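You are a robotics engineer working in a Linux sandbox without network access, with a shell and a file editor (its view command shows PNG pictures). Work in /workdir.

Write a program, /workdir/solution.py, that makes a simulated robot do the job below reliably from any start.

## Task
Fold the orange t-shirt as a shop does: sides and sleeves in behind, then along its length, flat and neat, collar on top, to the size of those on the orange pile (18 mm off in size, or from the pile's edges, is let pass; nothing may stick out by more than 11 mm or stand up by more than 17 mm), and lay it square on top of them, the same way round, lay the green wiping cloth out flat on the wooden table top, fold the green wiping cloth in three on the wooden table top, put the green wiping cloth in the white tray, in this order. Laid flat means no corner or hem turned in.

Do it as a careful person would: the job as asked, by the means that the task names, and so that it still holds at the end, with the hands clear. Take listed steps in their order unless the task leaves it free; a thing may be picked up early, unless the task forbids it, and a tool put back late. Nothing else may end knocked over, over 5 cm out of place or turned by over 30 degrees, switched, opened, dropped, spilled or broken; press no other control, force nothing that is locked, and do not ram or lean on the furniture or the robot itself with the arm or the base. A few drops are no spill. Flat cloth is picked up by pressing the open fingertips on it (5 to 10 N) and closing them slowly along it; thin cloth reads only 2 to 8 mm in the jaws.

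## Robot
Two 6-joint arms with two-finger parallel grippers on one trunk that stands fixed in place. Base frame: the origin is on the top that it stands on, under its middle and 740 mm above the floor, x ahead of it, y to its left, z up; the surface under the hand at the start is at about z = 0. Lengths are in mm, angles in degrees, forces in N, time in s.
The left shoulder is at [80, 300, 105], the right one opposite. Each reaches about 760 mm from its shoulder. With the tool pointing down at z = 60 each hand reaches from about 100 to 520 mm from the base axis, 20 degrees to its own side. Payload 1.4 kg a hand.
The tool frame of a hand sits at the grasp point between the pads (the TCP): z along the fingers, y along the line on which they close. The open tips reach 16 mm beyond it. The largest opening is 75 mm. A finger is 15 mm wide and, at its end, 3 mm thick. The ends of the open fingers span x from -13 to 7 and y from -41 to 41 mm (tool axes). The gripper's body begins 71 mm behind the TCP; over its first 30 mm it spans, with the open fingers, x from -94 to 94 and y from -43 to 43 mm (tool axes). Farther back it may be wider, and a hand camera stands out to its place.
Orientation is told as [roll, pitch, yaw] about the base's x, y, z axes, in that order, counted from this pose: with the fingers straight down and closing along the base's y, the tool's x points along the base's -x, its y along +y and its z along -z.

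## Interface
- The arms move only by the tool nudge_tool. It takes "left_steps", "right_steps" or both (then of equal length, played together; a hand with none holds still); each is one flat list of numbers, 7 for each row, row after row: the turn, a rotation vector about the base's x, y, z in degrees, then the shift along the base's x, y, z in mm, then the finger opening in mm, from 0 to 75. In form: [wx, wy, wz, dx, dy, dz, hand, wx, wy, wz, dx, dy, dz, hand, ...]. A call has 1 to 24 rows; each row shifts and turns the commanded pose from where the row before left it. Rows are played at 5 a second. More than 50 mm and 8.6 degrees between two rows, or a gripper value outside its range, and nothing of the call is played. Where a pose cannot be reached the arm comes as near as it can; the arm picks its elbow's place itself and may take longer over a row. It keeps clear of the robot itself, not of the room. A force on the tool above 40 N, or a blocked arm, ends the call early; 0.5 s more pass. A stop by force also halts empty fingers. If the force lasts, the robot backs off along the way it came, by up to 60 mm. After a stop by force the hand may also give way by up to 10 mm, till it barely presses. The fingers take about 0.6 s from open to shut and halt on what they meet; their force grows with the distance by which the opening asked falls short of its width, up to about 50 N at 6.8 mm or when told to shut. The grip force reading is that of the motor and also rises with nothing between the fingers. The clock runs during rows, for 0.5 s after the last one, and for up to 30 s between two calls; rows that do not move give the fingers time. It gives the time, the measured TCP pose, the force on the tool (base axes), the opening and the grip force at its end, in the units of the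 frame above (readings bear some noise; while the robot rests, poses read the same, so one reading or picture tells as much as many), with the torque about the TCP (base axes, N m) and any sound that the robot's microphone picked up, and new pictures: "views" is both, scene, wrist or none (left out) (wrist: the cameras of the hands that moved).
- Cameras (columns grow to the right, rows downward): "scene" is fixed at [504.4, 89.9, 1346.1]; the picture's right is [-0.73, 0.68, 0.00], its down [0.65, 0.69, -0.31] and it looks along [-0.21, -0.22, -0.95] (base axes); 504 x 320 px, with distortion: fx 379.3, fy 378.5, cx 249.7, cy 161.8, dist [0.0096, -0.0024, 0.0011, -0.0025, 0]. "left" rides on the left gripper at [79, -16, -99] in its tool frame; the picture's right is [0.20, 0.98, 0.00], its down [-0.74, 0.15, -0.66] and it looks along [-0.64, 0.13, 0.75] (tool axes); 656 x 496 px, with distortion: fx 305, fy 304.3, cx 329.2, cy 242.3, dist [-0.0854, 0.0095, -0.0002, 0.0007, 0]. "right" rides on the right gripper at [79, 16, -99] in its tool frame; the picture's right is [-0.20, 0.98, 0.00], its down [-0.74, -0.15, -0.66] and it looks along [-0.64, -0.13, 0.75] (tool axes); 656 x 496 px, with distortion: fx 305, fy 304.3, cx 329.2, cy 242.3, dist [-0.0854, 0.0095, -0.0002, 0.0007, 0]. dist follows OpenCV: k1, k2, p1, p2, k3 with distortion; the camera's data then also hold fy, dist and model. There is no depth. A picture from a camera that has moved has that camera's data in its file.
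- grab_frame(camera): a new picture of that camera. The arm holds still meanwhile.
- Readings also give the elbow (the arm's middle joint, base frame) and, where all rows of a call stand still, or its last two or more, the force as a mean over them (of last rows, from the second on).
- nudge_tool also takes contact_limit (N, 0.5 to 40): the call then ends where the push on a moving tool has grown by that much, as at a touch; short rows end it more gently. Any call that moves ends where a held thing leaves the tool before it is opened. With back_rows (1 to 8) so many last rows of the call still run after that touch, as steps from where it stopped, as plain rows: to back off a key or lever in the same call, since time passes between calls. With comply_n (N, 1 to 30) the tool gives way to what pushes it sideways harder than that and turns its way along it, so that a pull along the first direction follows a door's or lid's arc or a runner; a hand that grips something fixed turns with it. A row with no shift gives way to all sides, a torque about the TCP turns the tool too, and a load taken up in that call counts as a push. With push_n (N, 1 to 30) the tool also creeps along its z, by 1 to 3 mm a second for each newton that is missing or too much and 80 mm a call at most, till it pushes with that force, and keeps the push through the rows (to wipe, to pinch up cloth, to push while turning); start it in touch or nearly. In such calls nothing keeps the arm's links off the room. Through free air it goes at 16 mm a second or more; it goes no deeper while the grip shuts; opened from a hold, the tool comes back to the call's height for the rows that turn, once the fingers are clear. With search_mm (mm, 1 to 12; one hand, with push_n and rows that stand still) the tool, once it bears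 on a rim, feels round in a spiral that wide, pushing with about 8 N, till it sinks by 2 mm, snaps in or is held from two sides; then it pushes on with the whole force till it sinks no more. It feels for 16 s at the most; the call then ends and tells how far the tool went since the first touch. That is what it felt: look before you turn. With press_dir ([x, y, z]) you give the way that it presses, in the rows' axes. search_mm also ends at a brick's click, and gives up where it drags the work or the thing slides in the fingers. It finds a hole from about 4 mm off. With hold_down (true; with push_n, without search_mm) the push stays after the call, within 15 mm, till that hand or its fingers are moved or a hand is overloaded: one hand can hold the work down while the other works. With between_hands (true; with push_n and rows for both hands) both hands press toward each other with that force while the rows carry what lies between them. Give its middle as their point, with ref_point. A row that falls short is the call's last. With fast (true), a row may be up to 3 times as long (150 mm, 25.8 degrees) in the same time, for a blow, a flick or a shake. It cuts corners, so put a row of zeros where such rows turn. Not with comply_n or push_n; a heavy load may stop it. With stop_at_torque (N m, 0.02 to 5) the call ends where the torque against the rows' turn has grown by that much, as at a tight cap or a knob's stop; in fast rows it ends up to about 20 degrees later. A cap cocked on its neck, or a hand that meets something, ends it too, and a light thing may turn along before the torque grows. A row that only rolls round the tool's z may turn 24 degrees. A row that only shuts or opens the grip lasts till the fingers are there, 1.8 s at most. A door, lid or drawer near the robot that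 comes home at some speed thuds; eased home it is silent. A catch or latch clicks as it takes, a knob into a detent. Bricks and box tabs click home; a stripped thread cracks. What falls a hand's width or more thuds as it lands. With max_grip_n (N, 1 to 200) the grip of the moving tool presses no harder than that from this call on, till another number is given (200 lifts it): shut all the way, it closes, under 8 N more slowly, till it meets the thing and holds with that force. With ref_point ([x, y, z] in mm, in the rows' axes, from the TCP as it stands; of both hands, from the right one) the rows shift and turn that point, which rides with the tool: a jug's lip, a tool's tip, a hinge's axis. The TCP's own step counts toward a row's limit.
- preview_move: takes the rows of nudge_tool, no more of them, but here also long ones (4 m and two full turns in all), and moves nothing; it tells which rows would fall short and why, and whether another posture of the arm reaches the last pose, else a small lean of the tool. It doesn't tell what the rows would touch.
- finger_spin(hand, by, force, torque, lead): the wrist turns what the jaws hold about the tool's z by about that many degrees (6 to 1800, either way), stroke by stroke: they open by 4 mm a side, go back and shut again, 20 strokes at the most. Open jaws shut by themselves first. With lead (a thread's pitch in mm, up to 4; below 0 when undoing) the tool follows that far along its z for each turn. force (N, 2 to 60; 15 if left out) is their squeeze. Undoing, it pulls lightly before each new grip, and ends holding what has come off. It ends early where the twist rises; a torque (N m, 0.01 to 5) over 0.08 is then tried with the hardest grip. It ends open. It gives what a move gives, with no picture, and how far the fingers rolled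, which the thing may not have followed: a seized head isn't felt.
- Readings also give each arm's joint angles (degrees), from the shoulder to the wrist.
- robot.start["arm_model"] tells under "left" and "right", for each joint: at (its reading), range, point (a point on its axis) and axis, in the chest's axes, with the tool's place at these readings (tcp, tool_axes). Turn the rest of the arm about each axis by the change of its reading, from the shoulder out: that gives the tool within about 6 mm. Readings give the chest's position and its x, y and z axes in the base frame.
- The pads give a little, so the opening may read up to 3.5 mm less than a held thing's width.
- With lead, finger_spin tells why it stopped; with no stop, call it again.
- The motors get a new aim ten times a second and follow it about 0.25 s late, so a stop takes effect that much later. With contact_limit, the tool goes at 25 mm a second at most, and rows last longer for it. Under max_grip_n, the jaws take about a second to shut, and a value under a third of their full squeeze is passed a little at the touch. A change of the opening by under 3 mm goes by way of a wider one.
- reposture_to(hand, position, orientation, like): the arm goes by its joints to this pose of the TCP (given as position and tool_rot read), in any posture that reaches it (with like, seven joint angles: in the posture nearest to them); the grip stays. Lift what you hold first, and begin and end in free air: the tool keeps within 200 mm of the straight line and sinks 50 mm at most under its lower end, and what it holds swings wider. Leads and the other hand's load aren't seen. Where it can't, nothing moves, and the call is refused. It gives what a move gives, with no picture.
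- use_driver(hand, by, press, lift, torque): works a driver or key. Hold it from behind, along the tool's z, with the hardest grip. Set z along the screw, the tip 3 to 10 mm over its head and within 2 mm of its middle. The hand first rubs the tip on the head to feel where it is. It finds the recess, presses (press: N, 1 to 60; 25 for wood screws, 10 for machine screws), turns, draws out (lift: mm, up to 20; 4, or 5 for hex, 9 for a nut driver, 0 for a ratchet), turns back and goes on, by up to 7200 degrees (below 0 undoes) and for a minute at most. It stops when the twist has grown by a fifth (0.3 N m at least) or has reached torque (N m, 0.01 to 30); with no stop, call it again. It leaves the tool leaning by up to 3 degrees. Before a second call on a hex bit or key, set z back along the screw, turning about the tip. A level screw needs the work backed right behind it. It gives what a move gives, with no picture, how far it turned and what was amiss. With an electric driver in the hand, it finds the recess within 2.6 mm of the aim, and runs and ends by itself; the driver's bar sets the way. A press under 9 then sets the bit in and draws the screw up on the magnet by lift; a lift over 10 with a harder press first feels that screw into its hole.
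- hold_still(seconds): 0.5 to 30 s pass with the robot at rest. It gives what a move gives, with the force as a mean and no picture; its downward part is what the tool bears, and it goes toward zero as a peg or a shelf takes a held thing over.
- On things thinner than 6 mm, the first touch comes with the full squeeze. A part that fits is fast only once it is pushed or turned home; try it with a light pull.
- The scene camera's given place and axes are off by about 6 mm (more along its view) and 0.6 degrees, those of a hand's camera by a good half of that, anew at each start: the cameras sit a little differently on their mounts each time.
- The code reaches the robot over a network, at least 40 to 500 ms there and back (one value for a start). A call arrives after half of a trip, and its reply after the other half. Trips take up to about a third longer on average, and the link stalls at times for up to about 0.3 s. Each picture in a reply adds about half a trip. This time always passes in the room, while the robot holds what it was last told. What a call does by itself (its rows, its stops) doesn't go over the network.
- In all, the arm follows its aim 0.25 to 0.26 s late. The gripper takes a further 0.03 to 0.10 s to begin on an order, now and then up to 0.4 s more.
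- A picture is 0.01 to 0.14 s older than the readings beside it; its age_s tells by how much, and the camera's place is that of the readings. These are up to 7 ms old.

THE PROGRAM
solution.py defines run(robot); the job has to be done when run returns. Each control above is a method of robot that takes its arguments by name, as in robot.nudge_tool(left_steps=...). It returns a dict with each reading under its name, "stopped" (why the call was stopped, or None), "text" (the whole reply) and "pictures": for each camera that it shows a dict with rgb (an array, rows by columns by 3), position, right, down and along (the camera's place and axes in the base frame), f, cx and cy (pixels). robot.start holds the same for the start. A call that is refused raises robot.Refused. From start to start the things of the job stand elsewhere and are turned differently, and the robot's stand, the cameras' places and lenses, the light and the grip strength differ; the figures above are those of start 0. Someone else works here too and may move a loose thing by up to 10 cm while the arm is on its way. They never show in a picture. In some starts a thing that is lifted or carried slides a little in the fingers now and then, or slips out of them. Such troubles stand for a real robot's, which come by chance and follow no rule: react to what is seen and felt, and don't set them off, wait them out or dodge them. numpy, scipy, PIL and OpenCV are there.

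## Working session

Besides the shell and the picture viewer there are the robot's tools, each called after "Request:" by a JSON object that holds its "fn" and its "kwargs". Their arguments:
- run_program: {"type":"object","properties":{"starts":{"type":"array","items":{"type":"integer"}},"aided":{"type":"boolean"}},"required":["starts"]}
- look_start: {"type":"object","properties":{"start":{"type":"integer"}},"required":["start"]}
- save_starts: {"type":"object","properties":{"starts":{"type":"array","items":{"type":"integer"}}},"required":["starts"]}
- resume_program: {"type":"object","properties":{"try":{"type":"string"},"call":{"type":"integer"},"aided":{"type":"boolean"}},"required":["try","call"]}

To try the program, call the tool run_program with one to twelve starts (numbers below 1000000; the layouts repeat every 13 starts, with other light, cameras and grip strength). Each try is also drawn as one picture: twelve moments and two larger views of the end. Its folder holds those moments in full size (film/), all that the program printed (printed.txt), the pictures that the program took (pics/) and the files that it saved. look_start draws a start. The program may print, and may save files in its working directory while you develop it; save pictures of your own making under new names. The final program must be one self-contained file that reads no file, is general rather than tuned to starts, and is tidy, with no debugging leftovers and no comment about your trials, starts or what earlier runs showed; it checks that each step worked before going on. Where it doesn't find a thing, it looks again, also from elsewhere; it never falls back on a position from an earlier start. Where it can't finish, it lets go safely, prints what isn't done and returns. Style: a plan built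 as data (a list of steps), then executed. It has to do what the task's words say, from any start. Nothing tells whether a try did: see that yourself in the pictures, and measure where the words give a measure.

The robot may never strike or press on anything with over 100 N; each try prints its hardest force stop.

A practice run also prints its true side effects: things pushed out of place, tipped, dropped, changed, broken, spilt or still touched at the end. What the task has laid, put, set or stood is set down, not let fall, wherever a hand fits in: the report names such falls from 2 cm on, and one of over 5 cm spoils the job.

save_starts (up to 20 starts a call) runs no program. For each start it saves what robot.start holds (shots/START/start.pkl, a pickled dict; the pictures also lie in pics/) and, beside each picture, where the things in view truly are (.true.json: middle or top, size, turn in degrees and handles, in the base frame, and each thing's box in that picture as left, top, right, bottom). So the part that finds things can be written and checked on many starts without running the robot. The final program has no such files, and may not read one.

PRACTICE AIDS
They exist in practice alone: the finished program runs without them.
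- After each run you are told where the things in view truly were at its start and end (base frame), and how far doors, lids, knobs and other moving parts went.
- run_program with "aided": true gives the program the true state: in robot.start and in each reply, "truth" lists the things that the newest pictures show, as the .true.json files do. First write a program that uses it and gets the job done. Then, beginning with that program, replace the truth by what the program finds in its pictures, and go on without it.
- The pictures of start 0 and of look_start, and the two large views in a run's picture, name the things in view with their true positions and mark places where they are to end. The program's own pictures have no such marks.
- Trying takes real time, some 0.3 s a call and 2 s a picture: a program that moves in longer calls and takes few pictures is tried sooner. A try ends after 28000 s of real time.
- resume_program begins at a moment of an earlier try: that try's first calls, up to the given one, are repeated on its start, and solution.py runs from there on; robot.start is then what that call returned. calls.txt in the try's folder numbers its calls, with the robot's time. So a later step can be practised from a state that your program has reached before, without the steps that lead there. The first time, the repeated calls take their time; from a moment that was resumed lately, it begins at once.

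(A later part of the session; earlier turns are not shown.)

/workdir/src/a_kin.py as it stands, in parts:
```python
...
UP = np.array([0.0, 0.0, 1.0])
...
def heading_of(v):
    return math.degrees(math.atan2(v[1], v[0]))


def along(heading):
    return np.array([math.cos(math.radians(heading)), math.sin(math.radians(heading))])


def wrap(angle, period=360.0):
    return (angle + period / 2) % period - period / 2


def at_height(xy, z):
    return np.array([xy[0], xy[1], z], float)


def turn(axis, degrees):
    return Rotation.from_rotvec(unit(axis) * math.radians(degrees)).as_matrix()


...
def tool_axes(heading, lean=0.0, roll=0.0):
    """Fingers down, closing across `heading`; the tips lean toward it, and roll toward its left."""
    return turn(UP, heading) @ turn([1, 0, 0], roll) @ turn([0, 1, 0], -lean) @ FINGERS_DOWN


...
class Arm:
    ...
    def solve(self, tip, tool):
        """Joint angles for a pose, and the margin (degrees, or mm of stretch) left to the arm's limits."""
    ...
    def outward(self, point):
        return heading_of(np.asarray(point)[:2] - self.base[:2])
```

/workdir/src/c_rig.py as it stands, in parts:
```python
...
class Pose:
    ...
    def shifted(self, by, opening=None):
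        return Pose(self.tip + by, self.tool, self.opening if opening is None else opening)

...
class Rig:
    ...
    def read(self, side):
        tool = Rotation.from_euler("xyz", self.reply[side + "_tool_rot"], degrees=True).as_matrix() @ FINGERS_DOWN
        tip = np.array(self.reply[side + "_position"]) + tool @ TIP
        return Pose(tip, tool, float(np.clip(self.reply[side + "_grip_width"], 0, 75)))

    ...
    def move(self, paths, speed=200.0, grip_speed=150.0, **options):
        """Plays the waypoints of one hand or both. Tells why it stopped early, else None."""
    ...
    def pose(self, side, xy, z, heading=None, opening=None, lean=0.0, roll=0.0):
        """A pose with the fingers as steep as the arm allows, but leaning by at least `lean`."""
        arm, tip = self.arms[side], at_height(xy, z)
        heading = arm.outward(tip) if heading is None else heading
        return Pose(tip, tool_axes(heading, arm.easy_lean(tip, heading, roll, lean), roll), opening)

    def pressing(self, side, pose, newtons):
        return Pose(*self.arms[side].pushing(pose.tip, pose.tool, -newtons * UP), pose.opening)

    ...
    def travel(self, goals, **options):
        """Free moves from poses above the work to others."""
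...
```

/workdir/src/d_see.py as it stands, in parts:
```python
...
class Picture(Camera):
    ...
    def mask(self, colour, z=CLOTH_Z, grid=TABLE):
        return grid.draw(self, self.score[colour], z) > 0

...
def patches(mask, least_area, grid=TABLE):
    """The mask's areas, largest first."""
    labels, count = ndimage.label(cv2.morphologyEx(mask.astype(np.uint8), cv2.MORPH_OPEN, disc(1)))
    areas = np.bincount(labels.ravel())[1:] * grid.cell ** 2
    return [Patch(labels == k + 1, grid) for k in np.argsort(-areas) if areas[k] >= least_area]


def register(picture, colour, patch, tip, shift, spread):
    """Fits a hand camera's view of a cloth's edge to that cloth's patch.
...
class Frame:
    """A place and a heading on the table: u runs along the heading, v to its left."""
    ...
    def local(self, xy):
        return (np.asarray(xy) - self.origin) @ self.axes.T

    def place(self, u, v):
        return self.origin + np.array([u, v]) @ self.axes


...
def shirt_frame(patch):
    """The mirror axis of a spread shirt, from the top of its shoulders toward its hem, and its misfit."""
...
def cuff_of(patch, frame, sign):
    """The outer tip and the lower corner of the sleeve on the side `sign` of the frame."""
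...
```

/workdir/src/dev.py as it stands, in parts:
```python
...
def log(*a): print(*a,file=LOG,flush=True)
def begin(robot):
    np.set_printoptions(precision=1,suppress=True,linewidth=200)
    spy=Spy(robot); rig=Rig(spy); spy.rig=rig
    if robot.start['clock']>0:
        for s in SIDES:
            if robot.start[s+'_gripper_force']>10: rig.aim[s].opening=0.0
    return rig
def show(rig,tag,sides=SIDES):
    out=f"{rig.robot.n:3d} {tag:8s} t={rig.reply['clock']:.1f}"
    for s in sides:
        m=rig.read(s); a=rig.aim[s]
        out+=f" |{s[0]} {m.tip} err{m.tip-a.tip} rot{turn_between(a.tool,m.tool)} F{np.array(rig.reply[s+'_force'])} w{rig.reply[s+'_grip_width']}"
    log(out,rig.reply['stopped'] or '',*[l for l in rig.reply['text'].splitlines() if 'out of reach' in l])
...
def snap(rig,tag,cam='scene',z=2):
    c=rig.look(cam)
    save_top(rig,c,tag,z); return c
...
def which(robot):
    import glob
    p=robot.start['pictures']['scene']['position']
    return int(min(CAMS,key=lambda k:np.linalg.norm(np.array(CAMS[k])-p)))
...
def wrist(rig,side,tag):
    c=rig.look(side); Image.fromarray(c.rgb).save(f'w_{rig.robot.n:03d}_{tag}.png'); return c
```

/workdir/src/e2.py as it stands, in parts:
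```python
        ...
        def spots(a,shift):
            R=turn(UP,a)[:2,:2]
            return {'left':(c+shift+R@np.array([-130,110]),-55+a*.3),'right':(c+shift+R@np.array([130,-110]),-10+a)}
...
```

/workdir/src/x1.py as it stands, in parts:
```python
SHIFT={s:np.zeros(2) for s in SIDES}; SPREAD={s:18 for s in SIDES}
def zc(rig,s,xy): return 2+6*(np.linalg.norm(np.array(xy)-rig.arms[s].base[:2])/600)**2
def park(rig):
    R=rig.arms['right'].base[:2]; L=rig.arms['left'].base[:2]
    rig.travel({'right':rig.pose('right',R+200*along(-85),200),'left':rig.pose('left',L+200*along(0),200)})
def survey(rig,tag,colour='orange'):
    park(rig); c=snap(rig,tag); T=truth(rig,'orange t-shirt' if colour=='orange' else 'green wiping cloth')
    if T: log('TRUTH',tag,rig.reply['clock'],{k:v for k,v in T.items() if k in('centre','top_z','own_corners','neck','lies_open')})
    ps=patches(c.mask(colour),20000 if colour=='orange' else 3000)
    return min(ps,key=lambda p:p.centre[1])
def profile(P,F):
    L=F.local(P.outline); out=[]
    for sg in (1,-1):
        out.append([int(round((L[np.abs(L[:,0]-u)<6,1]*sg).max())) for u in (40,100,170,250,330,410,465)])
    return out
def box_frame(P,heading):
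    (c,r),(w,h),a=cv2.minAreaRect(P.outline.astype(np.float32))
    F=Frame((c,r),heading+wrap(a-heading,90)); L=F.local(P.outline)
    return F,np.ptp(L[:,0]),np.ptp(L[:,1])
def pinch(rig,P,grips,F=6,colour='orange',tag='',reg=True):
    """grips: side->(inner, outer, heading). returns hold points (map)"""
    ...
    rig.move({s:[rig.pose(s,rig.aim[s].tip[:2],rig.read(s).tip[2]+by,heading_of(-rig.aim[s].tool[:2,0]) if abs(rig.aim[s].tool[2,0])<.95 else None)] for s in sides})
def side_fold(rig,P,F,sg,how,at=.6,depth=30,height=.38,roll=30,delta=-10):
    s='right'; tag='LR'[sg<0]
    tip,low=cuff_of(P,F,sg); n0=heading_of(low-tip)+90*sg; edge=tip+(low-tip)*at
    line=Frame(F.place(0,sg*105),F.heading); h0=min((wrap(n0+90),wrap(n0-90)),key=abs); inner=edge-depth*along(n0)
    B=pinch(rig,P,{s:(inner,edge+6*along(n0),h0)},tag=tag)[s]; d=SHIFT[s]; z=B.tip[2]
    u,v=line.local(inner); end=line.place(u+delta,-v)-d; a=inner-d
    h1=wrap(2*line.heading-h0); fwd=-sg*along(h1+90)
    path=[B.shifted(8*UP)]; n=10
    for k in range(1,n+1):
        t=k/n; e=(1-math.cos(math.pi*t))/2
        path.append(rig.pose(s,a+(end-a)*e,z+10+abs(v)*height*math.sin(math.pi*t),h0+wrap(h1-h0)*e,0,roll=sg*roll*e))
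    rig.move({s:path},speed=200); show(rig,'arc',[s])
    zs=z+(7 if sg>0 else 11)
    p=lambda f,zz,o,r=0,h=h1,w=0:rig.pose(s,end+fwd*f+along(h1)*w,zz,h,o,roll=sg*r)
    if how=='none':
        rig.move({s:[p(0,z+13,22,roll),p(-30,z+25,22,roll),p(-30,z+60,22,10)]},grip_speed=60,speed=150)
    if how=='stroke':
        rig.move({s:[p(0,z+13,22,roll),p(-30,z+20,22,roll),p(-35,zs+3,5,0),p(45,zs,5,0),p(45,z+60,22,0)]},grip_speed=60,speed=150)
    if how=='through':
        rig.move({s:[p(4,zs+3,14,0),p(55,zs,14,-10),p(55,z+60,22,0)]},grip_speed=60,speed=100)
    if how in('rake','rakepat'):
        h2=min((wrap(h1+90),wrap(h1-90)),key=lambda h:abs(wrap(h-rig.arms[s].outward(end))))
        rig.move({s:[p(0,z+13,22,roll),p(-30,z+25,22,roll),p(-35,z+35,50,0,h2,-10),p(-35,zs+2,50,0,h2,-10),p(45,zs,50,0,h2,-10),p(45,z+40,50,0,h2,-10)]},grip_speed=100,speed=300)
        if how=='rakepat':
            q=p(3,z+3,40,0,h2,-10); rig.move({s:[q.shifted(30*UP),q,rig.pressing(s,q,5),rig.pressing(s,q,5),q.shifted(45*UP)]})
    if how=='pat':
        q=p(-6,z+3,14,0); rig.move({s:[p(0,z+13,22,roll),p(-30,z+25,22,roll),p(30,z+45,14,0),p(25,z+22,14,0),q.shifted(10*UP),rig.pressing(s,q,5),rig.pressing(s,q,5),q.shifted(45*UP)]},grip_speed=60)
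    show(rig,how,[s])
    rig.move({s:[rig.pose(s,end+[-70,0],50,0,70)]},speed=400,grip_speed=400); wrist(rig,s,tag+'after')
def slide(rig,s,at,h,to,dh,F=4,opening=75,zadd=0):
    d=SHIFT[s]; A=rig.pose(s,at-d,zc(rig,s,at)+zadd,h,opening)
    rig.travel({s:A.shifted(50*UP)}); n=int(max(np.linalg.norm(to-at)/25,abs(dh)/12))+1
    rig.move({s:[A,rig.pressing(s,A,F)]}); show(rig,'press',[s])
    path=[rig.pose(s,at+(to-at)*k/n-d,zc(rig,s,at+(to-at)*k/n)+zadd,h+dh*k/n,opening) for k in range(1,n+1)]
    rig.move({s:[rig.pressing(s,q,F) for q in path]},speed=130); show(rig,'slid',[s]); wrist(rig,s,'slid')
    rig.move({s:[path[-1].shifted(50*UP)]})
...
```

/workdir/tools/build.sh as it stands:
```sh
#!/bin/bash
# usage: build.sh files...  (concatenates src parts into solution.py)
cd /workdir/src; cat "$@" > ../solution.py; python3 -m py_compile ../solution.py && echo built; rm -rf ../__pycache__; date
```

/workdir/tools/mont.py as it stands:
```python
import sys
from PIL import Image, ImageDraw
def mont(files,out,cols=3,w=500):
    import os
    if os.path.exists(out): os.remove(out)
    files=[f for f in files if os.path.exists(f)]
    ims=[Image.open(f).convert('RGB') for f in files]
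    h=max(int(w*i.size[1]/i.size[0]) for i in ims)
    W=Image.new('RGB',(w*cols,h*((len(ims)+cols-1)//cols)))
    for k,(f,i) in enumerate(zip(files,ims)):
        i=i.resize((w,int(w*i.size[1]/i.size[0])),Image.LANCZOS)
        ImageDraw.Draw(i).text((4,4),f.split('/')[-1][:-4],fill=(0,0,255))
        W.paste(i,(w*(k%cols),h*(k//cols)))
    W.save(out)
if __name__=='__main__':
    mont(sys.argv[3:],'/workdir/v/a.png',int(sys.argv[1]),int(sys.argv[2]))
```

View /workdir/v/b.png

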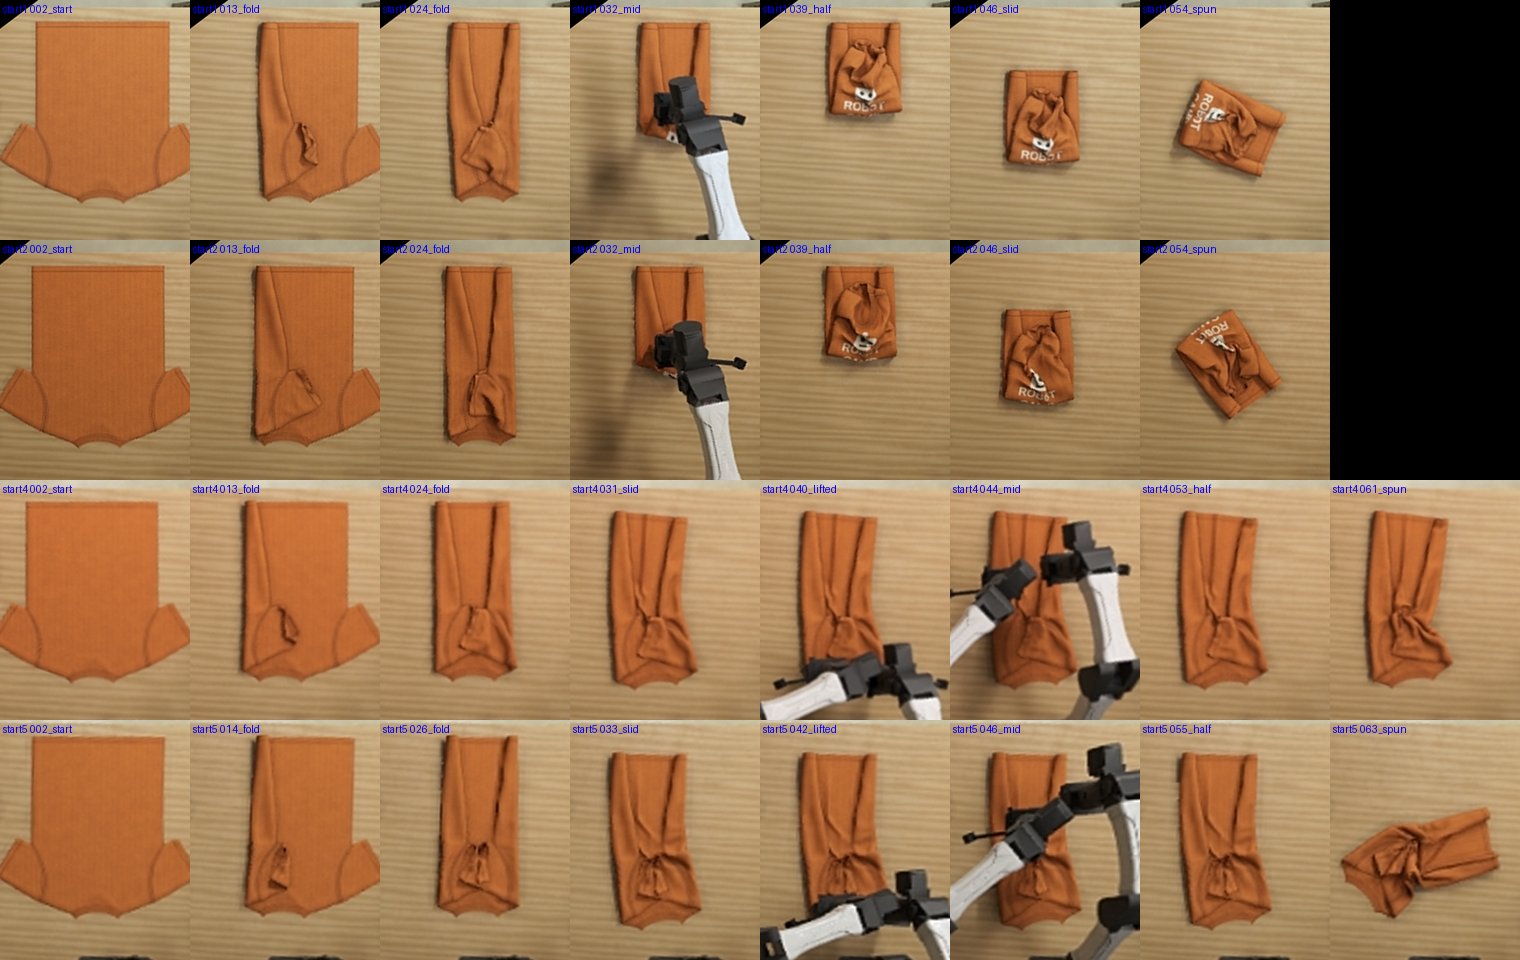

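View /workdir/v/a.png

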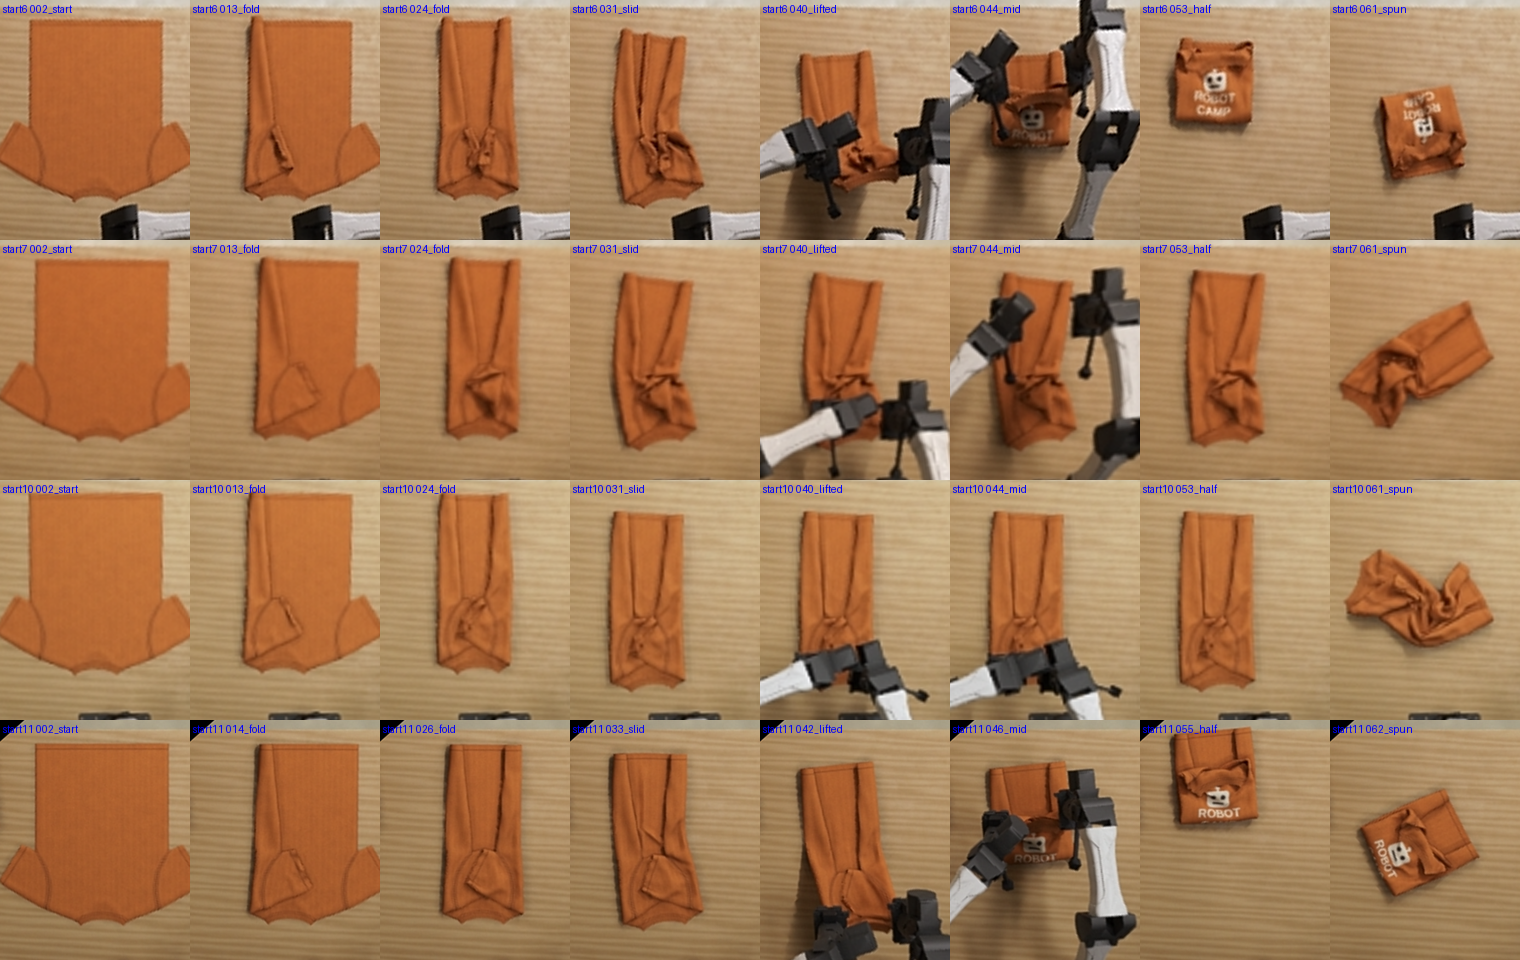

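```bash
cd /workdir && for s in 4 7 10 6; do echo == $s; sed -n '/^strip/,/half/p' runs/008_start$s/log.txt | grep -v TRUTH | sed -E 's/rot\[[^]]*\]//g; s/ +/ /g' | cut -c1-330; done; for s in 0 3 12; do grep -E "shut|own_corners" runs/008_start$s/log.txt | sed -E "s/.*own_corners': (.*)'box.*/\1/" | cut -c1-200; done; python3 tools/mont.py 5 320 runs/008_start{0,3,8,12}/w_*{over,hang,shaken}.png
```

```text
== 4
strip [ 192.3 -214.8] 4.289153099060059 488.37836196368755 230.50262070285112
 32 above t=54.0 |l [ 215.6 -119.5 43. ] err[5. 5.6 3. ] F[-2. 4. -0.7] w42.1 |r [ 224.9 -327.8 42.5] err[0.9 0.2 2.5] F[-0.1 0.2 0.7] w42.3 
reg None 0.0
reg [ 3.7 14.2 -4.2 -0.5 1.6 2.1] 1.0
 35 press t=55.8 |l [ 214.7 -121.2 42.4] err[0. 0. 0.] F[ 0.8 -2.2 1.8] w42.1 |r [ 224. -326.7 40.7] err[0. 0. 0.] F[-0.4 0.9 0.3] w42.3 stopped in row 1 (left hand): the arm was blocked (arm near the other arm); the commanded pose is now the measured one left hand out of reach, approached as far as the arm can: row 1 (row 1: th
 36 shut t=57.2 |l [ 215.2 -119.6 40.3] err[0. 0. 0.] F[-0.7 2.6 -0.5] w36.1 |r [ 225.8 -326. 40.5] err[0. 0. 0.] F[-0.3 -0.2 0. ] w36.3 right hand out of reach, approached as far as the arm can: row 1 (row 1: the arm would meet the other arm; short by 4.0 mm and 0.0 degrees)
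 39 go t=59.1 |l [ 228. -124.4 17.6] err[0. 0. 0.] F[-2. 2.1 -1.1] w0.1 |r [ 226.2 -325.4 39. ] err[0. 0. 0.] F[ 1.1 -1.1 1.1] w0.0 right hand out of reach, approached as far as the arm can: row 1 (row 1: the arm would meet the other arm; short by 26.0 mm and 1.0 degrees)
[[665.0, -124.0, 8.0], [647.0, -302.0, 6.0], [274.0, -187.0, 16.0], [298.0, -238.0, 18.0]]
hem 488.3783620887643
 43 go t=64.2 |l [ 494.8 -105.2 66. ] err[-0.8 -1.5 -0.3] F[-1.6 1.9 -0.5] w0.1 |r [ 505.4 -291.1 67.2] err[0.3 2.4 0.9] F[-4.3 -0.2 -1.1] w0.0 
 47 go t=67.6 |l [ 634.4 -100.6 36.2] err[ 4.6 -6.9 14.2] F[ 2.2 -5.5 4.4] w0.1 |r [ 640. -279.1 22.5] err[0.7 4.3 0.5] F[-4.3 -0.5 -0.6] w0.0 
== 7
strip [ 185. -211.8] 1.539838194847107 486.8993772512042 224.74676782786082
 32 above t=47.1 |l [ 213.6 -108. 42.8] err[-2.8 5.1 2.8] F[-1.6 3.1 -1.9] w39.3 |r [ 221.6 -297.1 46. ] err[6.4 1.7 6. ] F[ 2.7 -0.5 3. ] w38.9 
reg [ 5. -5.7 -7.5 3.2 0.9 -2.5] 0.996415770609319
reg [10.4 -3.4 -5.3 -1.8 -2.4 2.4] 0.9770491803278688
 35 press t=48.5 |l [ 210. -105.4 17.9] err[0. 0. 0.] F[ 1.2 -2.5 -0.2] w39.3 |r [ 221.7 -296.7 45.6] err[0. 0. 0.] F[ 3.9 -0.7 5.7] w38.9 right hand out of reach, approached as far as the arm can: row 1 (row 1: the arm would meet the robot's body; short by 22.0 mm and 0.0 degrees)
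 36 shut t=49.3 |l [ 209.6 -106.7 17. ] err[0. 0. 0.] F[-0.2 0.6 -0.3] w33.2 |r [ 221.6 -297. 44.2] err[0. 0. 0.] F[ 4.3 -0.3 5.1] w33.0 right hand out of reach, approached as far as the arm can: row 1 (row 1: the arm would meet the robot's body; short by 7.0 mm and 0.0 degrees)
 39 go t=51.4 |l [ 215.6 -127.4 21.7] err[0. 0. 0.] F[-1.6 3.3 -1.2] w0.0 |r [ 221.9 -297.2 43.7] err[0. 0. 0.] F[5.3 0.2 6.1] w0.0 right hand out of reach, approached as far as the arm can: row 1 (row 1: the arm would meet the robot's body; short by 29.0 mm and 1.0 degrees)
[[646.0, -120.0, 14.0], [630.0, -294.0, 12.0], [329.0, -182.0, 33.0], [310.0, -229.0, 17.0]]
hem 486.84560001381874
 43 go t=55.8 |l [ 489.5 -122.7 117.9] err[-1.9 -3.3 4. ] F[0.4 0.6 1. ] w0.0 |r [ 476.2 -276.9 107.6] err[-14. 1.4 -6.3] F[-2.8 0. -1.4] w0.0 
 47 go t=59.1 |l [ 631.9 -121.8 34.7] err[-1.7 -6.3 12.7] F[ 1.2 -1.4 1.5] w0.0 |r [ 619.6 -273.7 17.9] err[-12.8 0.8 -4.1] F[-3.1 0.9 -0.1] w0.0 
== 10
strip [ 182.6 -189. ] 0.8223709464073181 490.5810420564129 207.5767027710251
 32 above t=55.2 |l [236.4 -69.3 66.3] err[0. 0. 0.] F[-2.5 3.4 -1.6] w41.3 |r [ 187. -311.5 59.5] err[0. 0. 0.] F[ 0.4 -0.1 1.3] w41.5 right hand out of reach, approached as far as the arm can: row 13 (row 13: the arm would meet the robot's body; short by 11.0 mm and 8.0 degrees)
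reg [25.6 9.1 -4. 3.5 -0.2 2.4] 1.0
reg [35. 14.3 -2.6 -2.3 1.7 -0.1] 1.0
 35 press t=57.5 |l [227.8 -77. 55.6] err[0. 0. 0.] F[ 0.5 -1.8 0.5] w41.3 |r [ 183. -307.7 51.1] err[0. 0. 0.] F[-0.6 1.1 -0.6] w41.5 stopped in row 2 (left hand): the arm was blocked (arm near the other arm); the commanded pose is now the measured one left hand out of reach, approached as far as the arm can: row 2 (row 2: the 
 36 shut t=58.8 |l [221.4 -85. 47.1] err[0. 0. 0.] F[-0.1 0.6 0.6] w23.7 |r [ 188.2 -301.3 33.5] err[0. 0. 0.] F[ 0.2 -0.2 -0.8] w23.8 left hand out of reach, approached as far as the arm can: row 3 (row 3: the arm would meet the other arm; short by 9.0 mm and 1.0 degrees)
 39 go t=60.8 |l [221.2 -84.8 46.1] err[0. 0. 0.] F[ 0.8 -0.4 0.2] w0.1 |r [ 188.4 -301.1 33.2] err[0. 0. 0.] F[ 0.5 0.2 -0.1] w0.2 stopped in row 1 (left hand): the arm was blocked (arm near the other arm); the commanded pose is now the measured one left hand out of reach, approached as far as the arm can: row 1 (row 1: the arm
[[641.0, -125.0, 6.0], [628.0, -281.0, 7.0], [266.0, -166.0, 33.0], [267.0, -240.0, 11.0]]
hem 490.5810319473969
 43 go t=63.7 |l [221.9 -99.1 84.2] err[0. 0. 0.] F[-0.3 3.2 -2.2] w0.1 |r [ 199.4 -294.9 71.1] err[0. 0. 0.] F[ 0.6 -0.6 -1.5] w0.2 right hand out of reach, approached as far as the arm can: row 2 (row 2: the arm would meet the other arm; short by 15.0 mm and 2.0 degrees)
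 47 go t=69.4 |l [ 601.9 -108.3 38.1] err[-1.4 -4.5 16.1] F[-2.7 2.9 -0.1] w0.1 |r [ 600. -282.8 30.8] err[3.6 2.1 8.8] F[-4.9 -0.4 -0.9] w0.2 
== 6
strip [ 196.9 -234.8] 7.161933422088623 490.924902156254 228.4028840087492
 32 above t=53.1 |l [ 215.9 -130.2 44.8] err[-2.3 1.4 4.8] F[-2.1 3.8 -2.5] w39.1 |r [ 238.6 -347.6 41.6] err[ 1.5 -0.8 1.6] F[-0.1 0.5 1.5] w39.0 
reg [ 2.2 -3.9 -0.9 -1.4 3.9 0.9] 0.9809885931558935
reg [10. 14.9 -1.7 -0.2 0.8 -1.3] 1.0
 35 press t=55.5 |l [ 215. -126.1 3. ] err[-1.9 -4.6 12.6] F[-1.2 0.4 2.4] w39.1 |r [ 236.3 -343.9 1.4] err[ 3.4 -0.7 3.3] F[-0.4 -1.1 3.4] w38.6 
 36 shut t=57.7 |l [ 217.7 -140.3 3.4] err[-1.9 -1.1 18.1] F[-0.9 2.5 3.6] w2.7 |r [ 234.8 -328.1 1.5] err[ 4.4 -4.1 4.3] F[ 0.9 -2.1 6. ] w4.6 
 39 go t=61.1 |l [ 225.5 -142.6 167. ] err[ -2.9 3.2 -13. ] F[-0.3 1.3 -0.7] w2.7 |r [ 242.2 -324.2 174.3] err[ 1.6 -0.4 -5.7] F[-0.1 0.3 -0.9] w4.5 
[[588.0, -101.0, 11.0], [598.0, -280.0, 11.0], [290.0, -253.0, 138.0], [274.0, -212.0, 137.0]]
hem 426.94631947470634
 43 go t=65.7 |l [ 454. -116.6 73.3] err[-3. 0.5 7. ] F[-3.1 1.6 -0.4] w2.7 |r [ 469.5 -296. 67.7] err[ 0.4 -0.9 1.4] F[-3.5 -0.7 -1.1] w4.5 
 47 go t=69.3 |l [ 570.8 -102.1 22.9] err[-6.7 -0.1 0.9] F[ 0.3 -1.2 -0.1] w2.7 |r [ 585.6 -281.7 27.4] err[-4.1 -1.8 5.4] F[-4.5 0.7 -0.2] w4.5 
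TRUTH start 17.2 {'centre': [230.0, -614.0, 20.0], 'top_z': 58.0, 'own_corners': [[243.0, -724.0, 3.0], [199.0, -675.0, 1.0], [108.0, -598.0, 4.0], [307.0, -653.0, 1.0]], 'lies_open': 0.28}
 14 shut     t=29.5 |r [ 283.  -643.8    5.2] err[ 1.9 -4.8 17.6] rot[-1.7 -0.9  0.2] F[ 1.  -1.4  7.8] w5.1 
{'name': 'green wiping cloth', 'centre': [570.0, -312.0, 308.0], 'corners': [[478.0, -293.0, 203.0], [657.0, -385.0, 227.0], [674.0, -345.0, 242.0], [480.0, -278.0, 202.0]], 'top_z': 442.0, 'own_corne
TRUTH laid 40.9 {'centre': [286.0, -216.0, 15.0], 'top_z': 46.0, 'own_corners': [[339.0, -96.0, 1.0], [387.0, -338.0, 1.0], [340.0, -291.0, 17.0], [210.0, -128.0, 33.0]], 'lies_open': 0.32}
TRUTH start 18.1 {'centre': [98.0, -620.0, 20.0], 'top_z': 54.0, 'own_corners': [[127.0, -715.0, 5.0], [67.0, -678.0, 1.0], [-25.0, -602.0, 4.0], [180.0, -660.0, 1.0]], 'lies_open': 0.23}
 14 shut     t=27.2 |r [   5.2 -606.8    9.2] err[ 2.3 -1.9 16.3] rot[-1.2 -0.4 -0.2] F[0.3 0.9 9.3] w1.8 
{'name': 'green wiping cloth', 'centre': [556.0, -328.0, 226.0], 'corners': [[472.0, -347.0, 137.0], [475.0, -364.0, 111.0], [598.0, -345.0, 125.0], [595.0, -285.0, 58.0]], 'top_z': 438.0, 'own_corner
{'name': 'green wiping cloth', 'centre': [576.0, -328.0, 240.0], 'corners': [[513.0, -282.0, 117.0], [560.0, -384.0, 81.0], [632.0, -359.0, 73.0], [600.0, -276.0, 222.0]], 'top_z': 454.0, 'own_corners
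TRUTH laid 42.1 {'centre': [397.0, -241.0, 11.0], 'top_z': 41.0, 'own_corners': [[475.0, -257.0, 1.0], [493.0, -342.0, 1.0], [216.0, -177.0, 17.0], [420.0, -152.0, 11.0]], 'lies_open': 0.38}
TRUTH start 20.1 {'centre': [190.0, -632.0, 21.0], 'top_z': 68.0, 'own_corners': [[202.0, -729.0, 6.0], [130.0, -676.0, 1.0], [81.0, -585.0, 1.0], [255.0, -700.0, 1.0]], 'lies_open': 0.23}
 14 shut     t=30.1 |r [ 235.4 -680.4    5.3] err[ 0.4 -2.  18.4] rot[-1.3 -0.6 -0.2] F[ 0.2 -1.   8.3] w8.5 
{'name': 'green wiping cloth', 'centre': [566.0, -284.0, 215.0], 'corners': [[486.0, -355.0, 205.0], [536.0, -378.0, 219.0], [628.0, -172.0, 66.0], [616.0, -167.0, 58.0]], 'top_z': 431.0, 'own_corners
{'name': 'green wiping cloth', 'centre': [559.0, -329.0, 231.0], 'corners': [[480.0, -323.0, 168.0], [474.0, -389.0, 248.0], [646.0, -351.0, 77.0], [617.0, -280.0, 68.0]], 'top_z': 452.0, 'own_corners
TRUTH laid 48.1 {'centre': [405.0, -237.0, 9.0], 'top_z': 38.0, 'own_corners': [[540.0, -335.0, 1.0], [508.0, -257.0, 1.0], [381.0, -272.0, 2.0], [282.0, -125.0, 6.0]], 'lies_open': 0.41}
```

View /workdir/v/a.png

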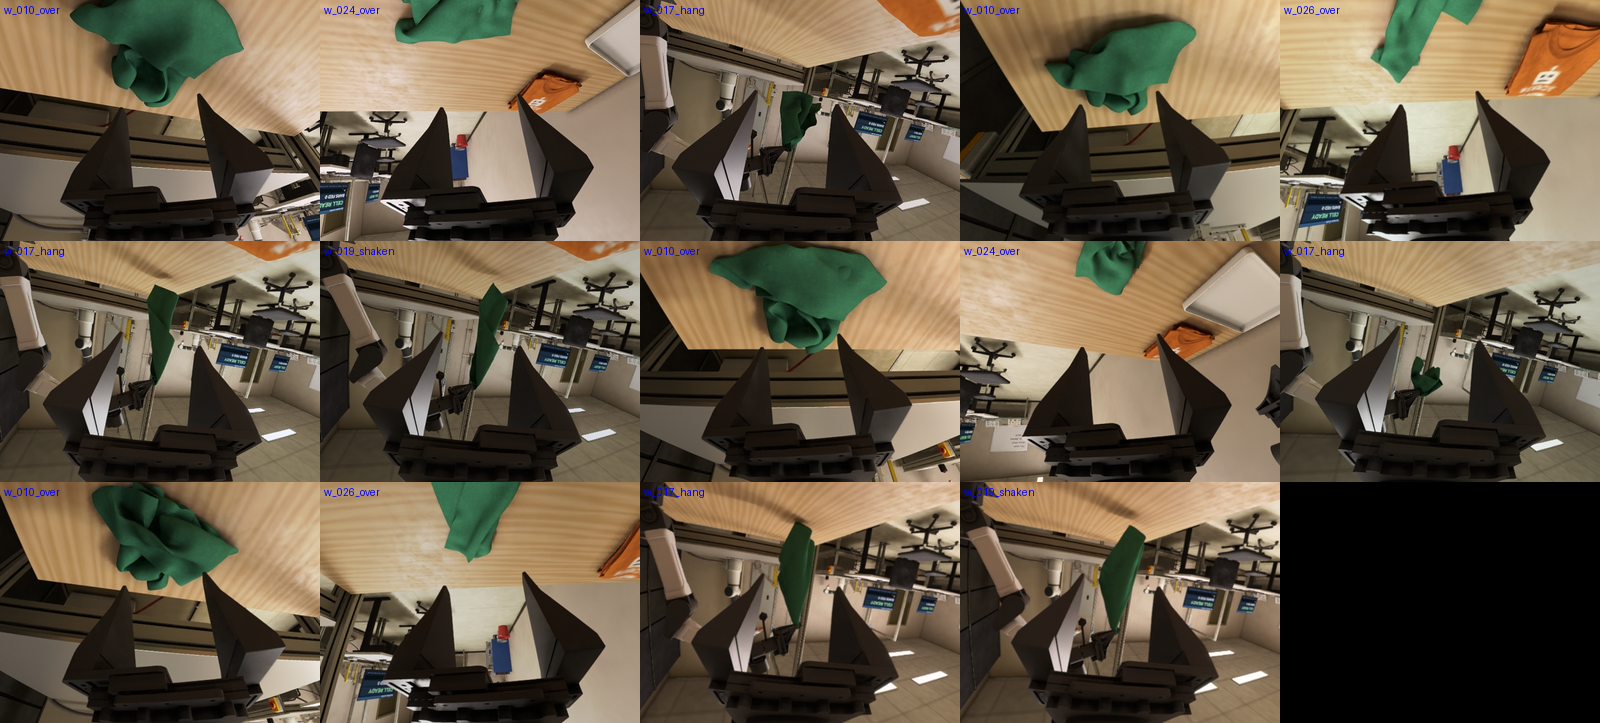

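```bash
cd /workdir && python3 - <<'E'
s=open('src/x1.py').read()
a=s.index('def side_fold'); b=s.index('def slide')
s=s[:a]+'''def tilted(rig,s,xy,z,h,opening,inward=0,axis=0):
    """hand with heading h, tips tilted by `inward` toward the other hand's side of `axis`, then leaning outward as the reach needs"""
    arm=rig.arms[s]; tip=at_height(xy,z); sg=1 if s=='right' else -1
    base=turn([*along(axis),0],sg*inward)@tool_axes(h); best=None
    for tilt in np.arange(0,91,2.):
        tool=turn([*along(arm.outward(tip)+90),0],-tilt)@base; m=min(arm.solve(tip,tool)[1],6)
        if best is None or m>best[0]: best=(m,tool)
    if best[0]<1: log('tight',s,tip,h,best[0],arm.solve(tip,best[1])[0])
    return Pose(tip,best[1],opening)
def wipe(rig,s,start,fwd,h,layers,F=3,tilt=6,reach=66):
    """pins the cloth with one finger at start (reading coords) and sweeps the other along fwd"""
    z=zc(rig,s,start)+1.5*layers; r=tilt*np.sign(along(h+90)@fwd)
    A=rig.pose(s,start,z,h,4,roll=r); B=Pose(at_height(start+fwd*reach/2,z+reach/2*math.sin(math.radians(tilt))),A.tool,4+reach)
    return [A.shifted(28*UP),A.shifted(5*UP),rig.pressing(s,A,F),rig.pressing(s,B,F),B.shifted(45*UP)]
def side_fold(rig,P,F,sg,half=107,at=.5,depth=30,height=.42,roll=30,delta=-4,back=36,tilt=6):
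    s='right'; tag='LR'[sg<0]
    tip,low=cuff_of(P,F,sg); n0=heading_of(low-tip)+90*sg; edge=tip+(low-tip)*at
    line=Frame(F.place(0,sg*half),F.heading); h0=min((wrap(n0+90),wrap(n0-90)),key=abs); inner=edge-depth*along(n0)
    B=pinch(rig,P,{s:(inner,edge+6*along(n0),h0)},tag=tag)[s]; d=SHIFT[s]; z=B.tip[2]
    u,v=line.local(inner); end=line.place(u+delta,-v)-d; a=inner-d
    h1=wrap(2*line.heading-h0); fwd=-sg*along(h1+90)
    path=[B.shifted(8*UP)]; n=10
    for k in range(1,n+1):
        t=k/n; e=(1-math.cos(math.pi*t))/2
        path.append(rig.pose(s,a+(end-a)*e,z+10+abs(v)*height*math.sin(math.pi*t),h0+wrap(h1-h0)*e,0,roll=sg*roll*e))
    rig.move({s:path},speed=200); show(rig,'arc',[s])
    p=lambda f,zz,o,r=0:rig.pose(s,end+fwd*f,zz,h1,o,roll=sg*r)
    W=wipe(rig,s,end-back*fwd,fwd,h1,2 if sg>0 else 3,tilt=tilt)
    rig.move({s:[p(0,z+13,20,roll),p(-25,z+28,20,roll)]+W[:3]},grip_speed=80,speed=150); show(rig,'pinned',[s]); wrist(rig,s,tag+'pinned')
    rig.move({s:W[3:4]},grip_speed=60); show(rig,'wiped',[s]); wrist(rig,s,tag+'wiped')
    rig.move({s:W[4:]+[rig.pose(s,end+[-70,0],50,0,70)]},speed=300,grip_speed=400); wrist(rig,s,tag+'after')
def slide2(rig,P,spots,F0,F1,F=4,layers=2,opening=0,h=None,inward=0):
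    """both hands press at spots (u,v in F0) and carry them to F1"""
    n=int(max(np.linalg.norm(F1.place(*q)-F0.place(*q)) for q in spots.values())/25)+1; dh=wrap(F1.heading-F0.heading)
    if h is None: h={s:rig.arms[s].outward(F0.place(*q)) for s,q in spots.items()}
    def at(s,k):
        Fk=Frame(F0.origin+(F1.origin-F0.origin)*k/n,F0.heading+dh*k/n); xy=Fk.place(*spots[s])-SHIFT[s]
        return tilted(rig,s,xy,zc(rig,s,xy)+1.5*layers,h[s]+dh*k/n,opening,inward)
    rig.travel({s:at(s,0).shifted(45*UP) for s in spots}); show(rig,'above')
    for s in spots:
        c=wrist(rig,s,'slide'); d,q=register(c,'orange',P,rig.read(s).tip,SHIFT[s],SPREAD[s]); log('reg',getattr(c,'fit',None),q); SHIFT[s]=d; SPREAD[s]=8
    rig.move({s:[at(s,0).shifted(15*UP),at(s,0),rig.pressing(s,at(s,0),F)] for s in spots}); show(rig,'press')
    rig.move({s:[rig.pressing(s,at(s,k),F) for k in range(1,n+1)] for s in spots},speed=130); show(rig,'slid')
    rig.move({s:[at(s,n).shifted(45*UP)] for s in spots})
'''+s[b:]
open('src/x1.py','w').write(s)
E
cat > src/e6.py <<'E'
def length_fold(rig,P,depth,u0,hl,hr,inward,H=190,hi=30):
    F,L,W=box_frame(P,0); F=Frame(F.place(-L/2,0),F.heading); log('strip',F.origin,F.heading,L,W)
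    O=F.local(P.outline); hs={'left':hl,'right':hr}; grips={}; vs={}
    for s,sg in (('left',1),('right',-1)):
        e=(O[np.abs(O[:,0]-u0-4)<6,1]*sg).max(); vs[s]=sg*(e-depth*.5)
        grips[s]=(F.place(u0,sg*(e-depth)),F.place(u0,sg*(e+8)),F.heading+hs[s][0])
    B=pinch(rig,P,grips,tag='len')
    def go(pts,**kw):
        rig.move({s:[tilted(rig,s,F.place(u,vs[s])-SHIFT[s],z,F.heading+hs[s][0]+(hs[s][1]-hs[s][0])*e,0,inward*w) for u,z,e,w in pts] for s in grips},**kw); show(rig,'go',grips)
    ub=u0-25
    go([(u0,20,0,0),(u0,H/2,.1,.7),(ub,H,.3,1)],speed=170); c=snap(rig,'lifted')
    Q=min(patches(c.mask('orange'),8000),key=lambda p:-F.local(p.outline)[:,0].max()*(abs(F.local(p.centre)[1])<110)); hem=F.local(Q.outline)[:,0].max(); log('hem',hem)
    for s in grips: wrist(rig,s,'lifted')
    end=hem+3-u0; pts=[]
    for k in range(1,11):
        t=k/10; e=(1-math.cos(math.pi*t))/2
        pts.append((ub+(end-ub)*e, H*(1-t)**2+22*(1-(1-t)**2)+hi*math.sin(math.pi*t),min(1,.3+t),1))
    go(pts[:6],speed=200); snap(rig,'mid')
    for s in grips: wrist(rig,s,'mid')
    go(pts[6:],speed=150)
    for s in grips: wrist(rig,s,'land')
    rig.move({s:[rig.aim[s].shifted(2*UP,22),rig.aim[s].shifted(12*UP-35*rig.aim[s].tool[:,2],22),rig.aim[s].shifted(50*UP-35*rig.aim[s].tool[:,2],22)] for s in grips},grip_speed=60); show(rig,'free')
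    for s in grips: wrist(rig,s,'free')
def shirt(rig,side,*a):
    P=survey(rig,'start'); F,mis=shirt_frame(P)
    for sg in (1,-1):
        side_fold(rig,P,F,sg,**side); P=survey(rig,'fold'); log(profile(P,F))
    F,L,W=box_frame(P,0)
    slide2(rig,P,{'left':(-135,80),'right':(135,80)},F,Frame((465,-140),0),inward=15); P=survey(rig,'slid'); log('MARK',rig.robot.n)
    length_fold(rig,P,*a); P=survey(rig,'half'); F,L,W=box_frame(P,0); log('pack',F.origin,F.heading,L,W)
    rig.travel({'right':rig.pose('right',F.place(-150,0),70,0,70)}); wrist(rig,'right','end'); park(rig)
def run(robot):
    rig=begin(robot); n=which(robot)
    V={1:({},18,32,(-172,0),(0,-105),25),2:(dict(tilt=3),26,32,(-172,0),(0,-105),25),4:(dict(back=28),18,32,(0,70),(0,-70),35),5:(dict(depth=24),14,32,(-172,0),(0,-105),35),
       6:(dict(at=.35),22,45,(-172,0),(0,-105),35),7:(dict(tilt=10),22,28,(0,0),(0,0),45),10:(dict(height=.33),22,32,(-172,0),(0,-105),40),11:(dict(roll=10),18,60,(-172,0),(0,-105),30)}
    shirt(rig,*V[n])
E
tools/build.sh a_kin.py b_cam.py c_rig.py d_see.py dev.py x1.py e6.py; python3 tools/mont.py 4 400 runs/008_start11/w_*after.png runs/008_start5/w_*after.png runs/008_start6/w_*{lenshut,mid,land}.png runs/008_start6/w_*end.png
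```

```text
built
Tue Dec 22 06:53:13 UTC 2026
```

View /workdir/v/a.png

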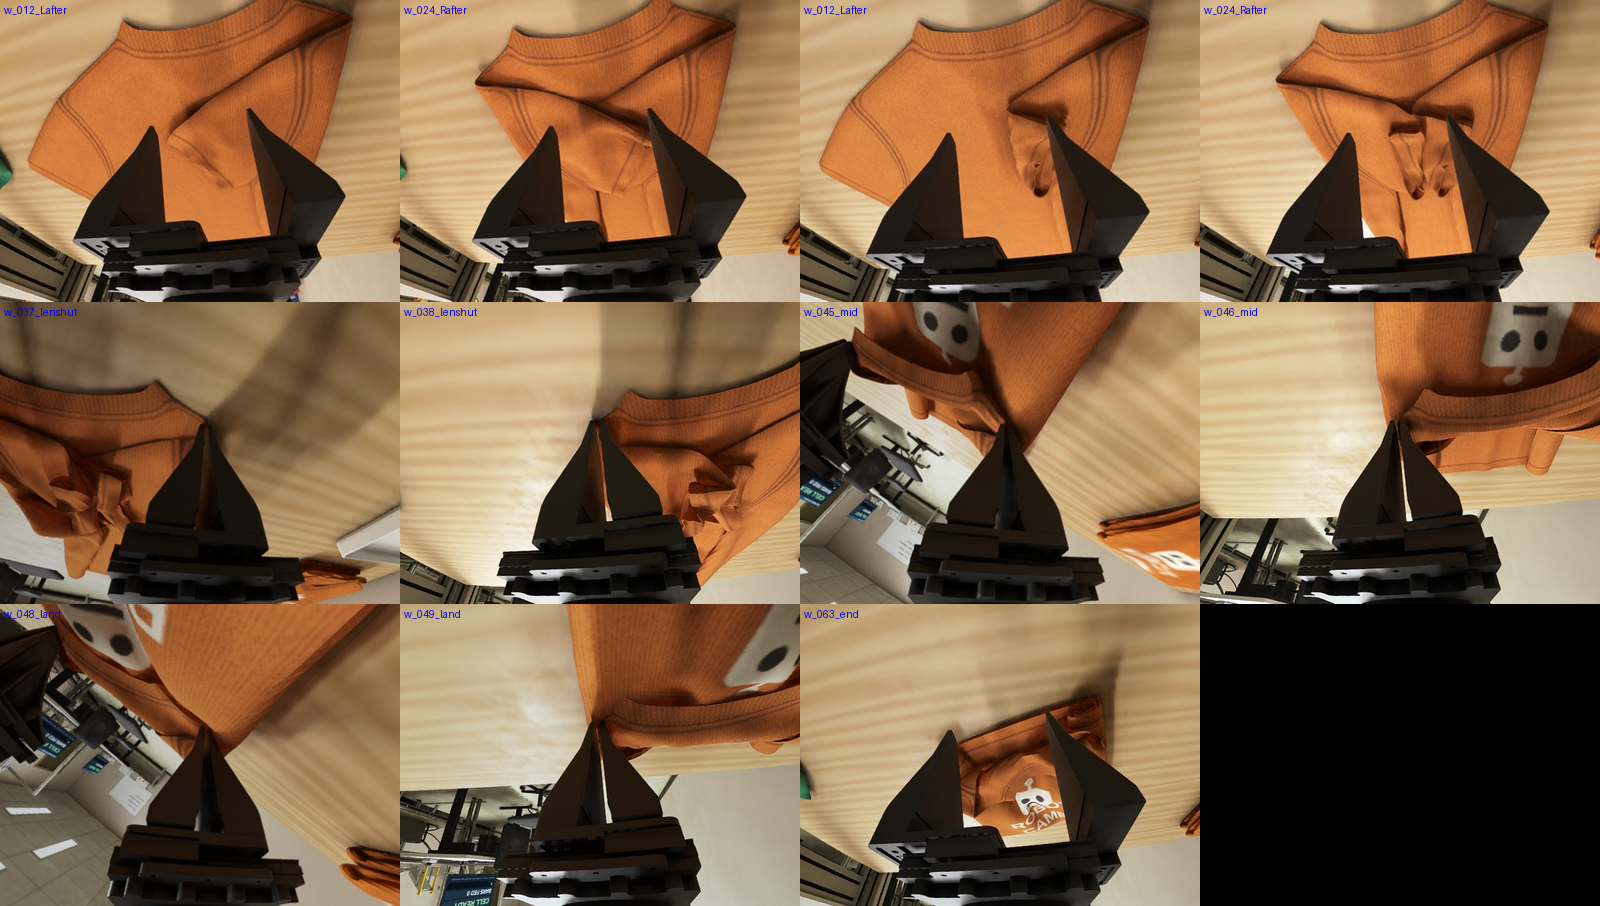

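```bash
cd /workdir && python3 - <<'E'
s=open('src/e6.py').read()
s=s.replace("def shirt(rig,side,*a):","""def crease(rig,P,newtons):
    F,L,W=box_frame(P,0); O=F.local(P.outline); s='right'
    for sg in (1,-1):
        for u in (-185,-105,-25,55):
            e=(O[np.abs(O[:,0]-u)<10,1]*sg).max(); xy=F.place(u,sg*(e-8))-SHIFT[s]
            A=rig.pose(s,xy,zc(rig,s,xy)+2,F.heading+(90 if sg>0 else -90),40)
            rig.travel({s:A.shifted(45*UP)}); rig.move({s:[A,rig.pressing(s,A,newtons),rig.pressing(s,A,newtons).shifted(.1*UP),A.shifted(45*UP)]})
    show(rig,'creased')
    rig.travel({s:rig.pose(s,F.place(-200,0),60,0,70)}); wrist(rig,s,'creased')
def shirt(rig,side,*a):
    cr=side.pop('crease',0)""")
s=s.replace("    F,L,W=box_frame(P,0)\n    slide2","    if cr: crease(rig,P,cr); P=survey(rig,'creased')\n    F,L,W=box_frame(P,0)\n    slide2")
s=s.replace("2:(dict(tilt=3)","2:(dict(tilt=3,back=50,crease=6)").replace("4:(dict(back=28)","4:(dict(back=50,depth=24)").replace("10:(dict(height=.33)","10:(dict(height=.33,back=45,crease=12)")
open('src/e6.py','w').write(s)
E
tools/build.sh a_kin.py b_cam.py c_rig.py d_see.py dev.py x1.py e6.py
```

```text
built
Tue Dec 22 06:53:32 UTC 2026
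```

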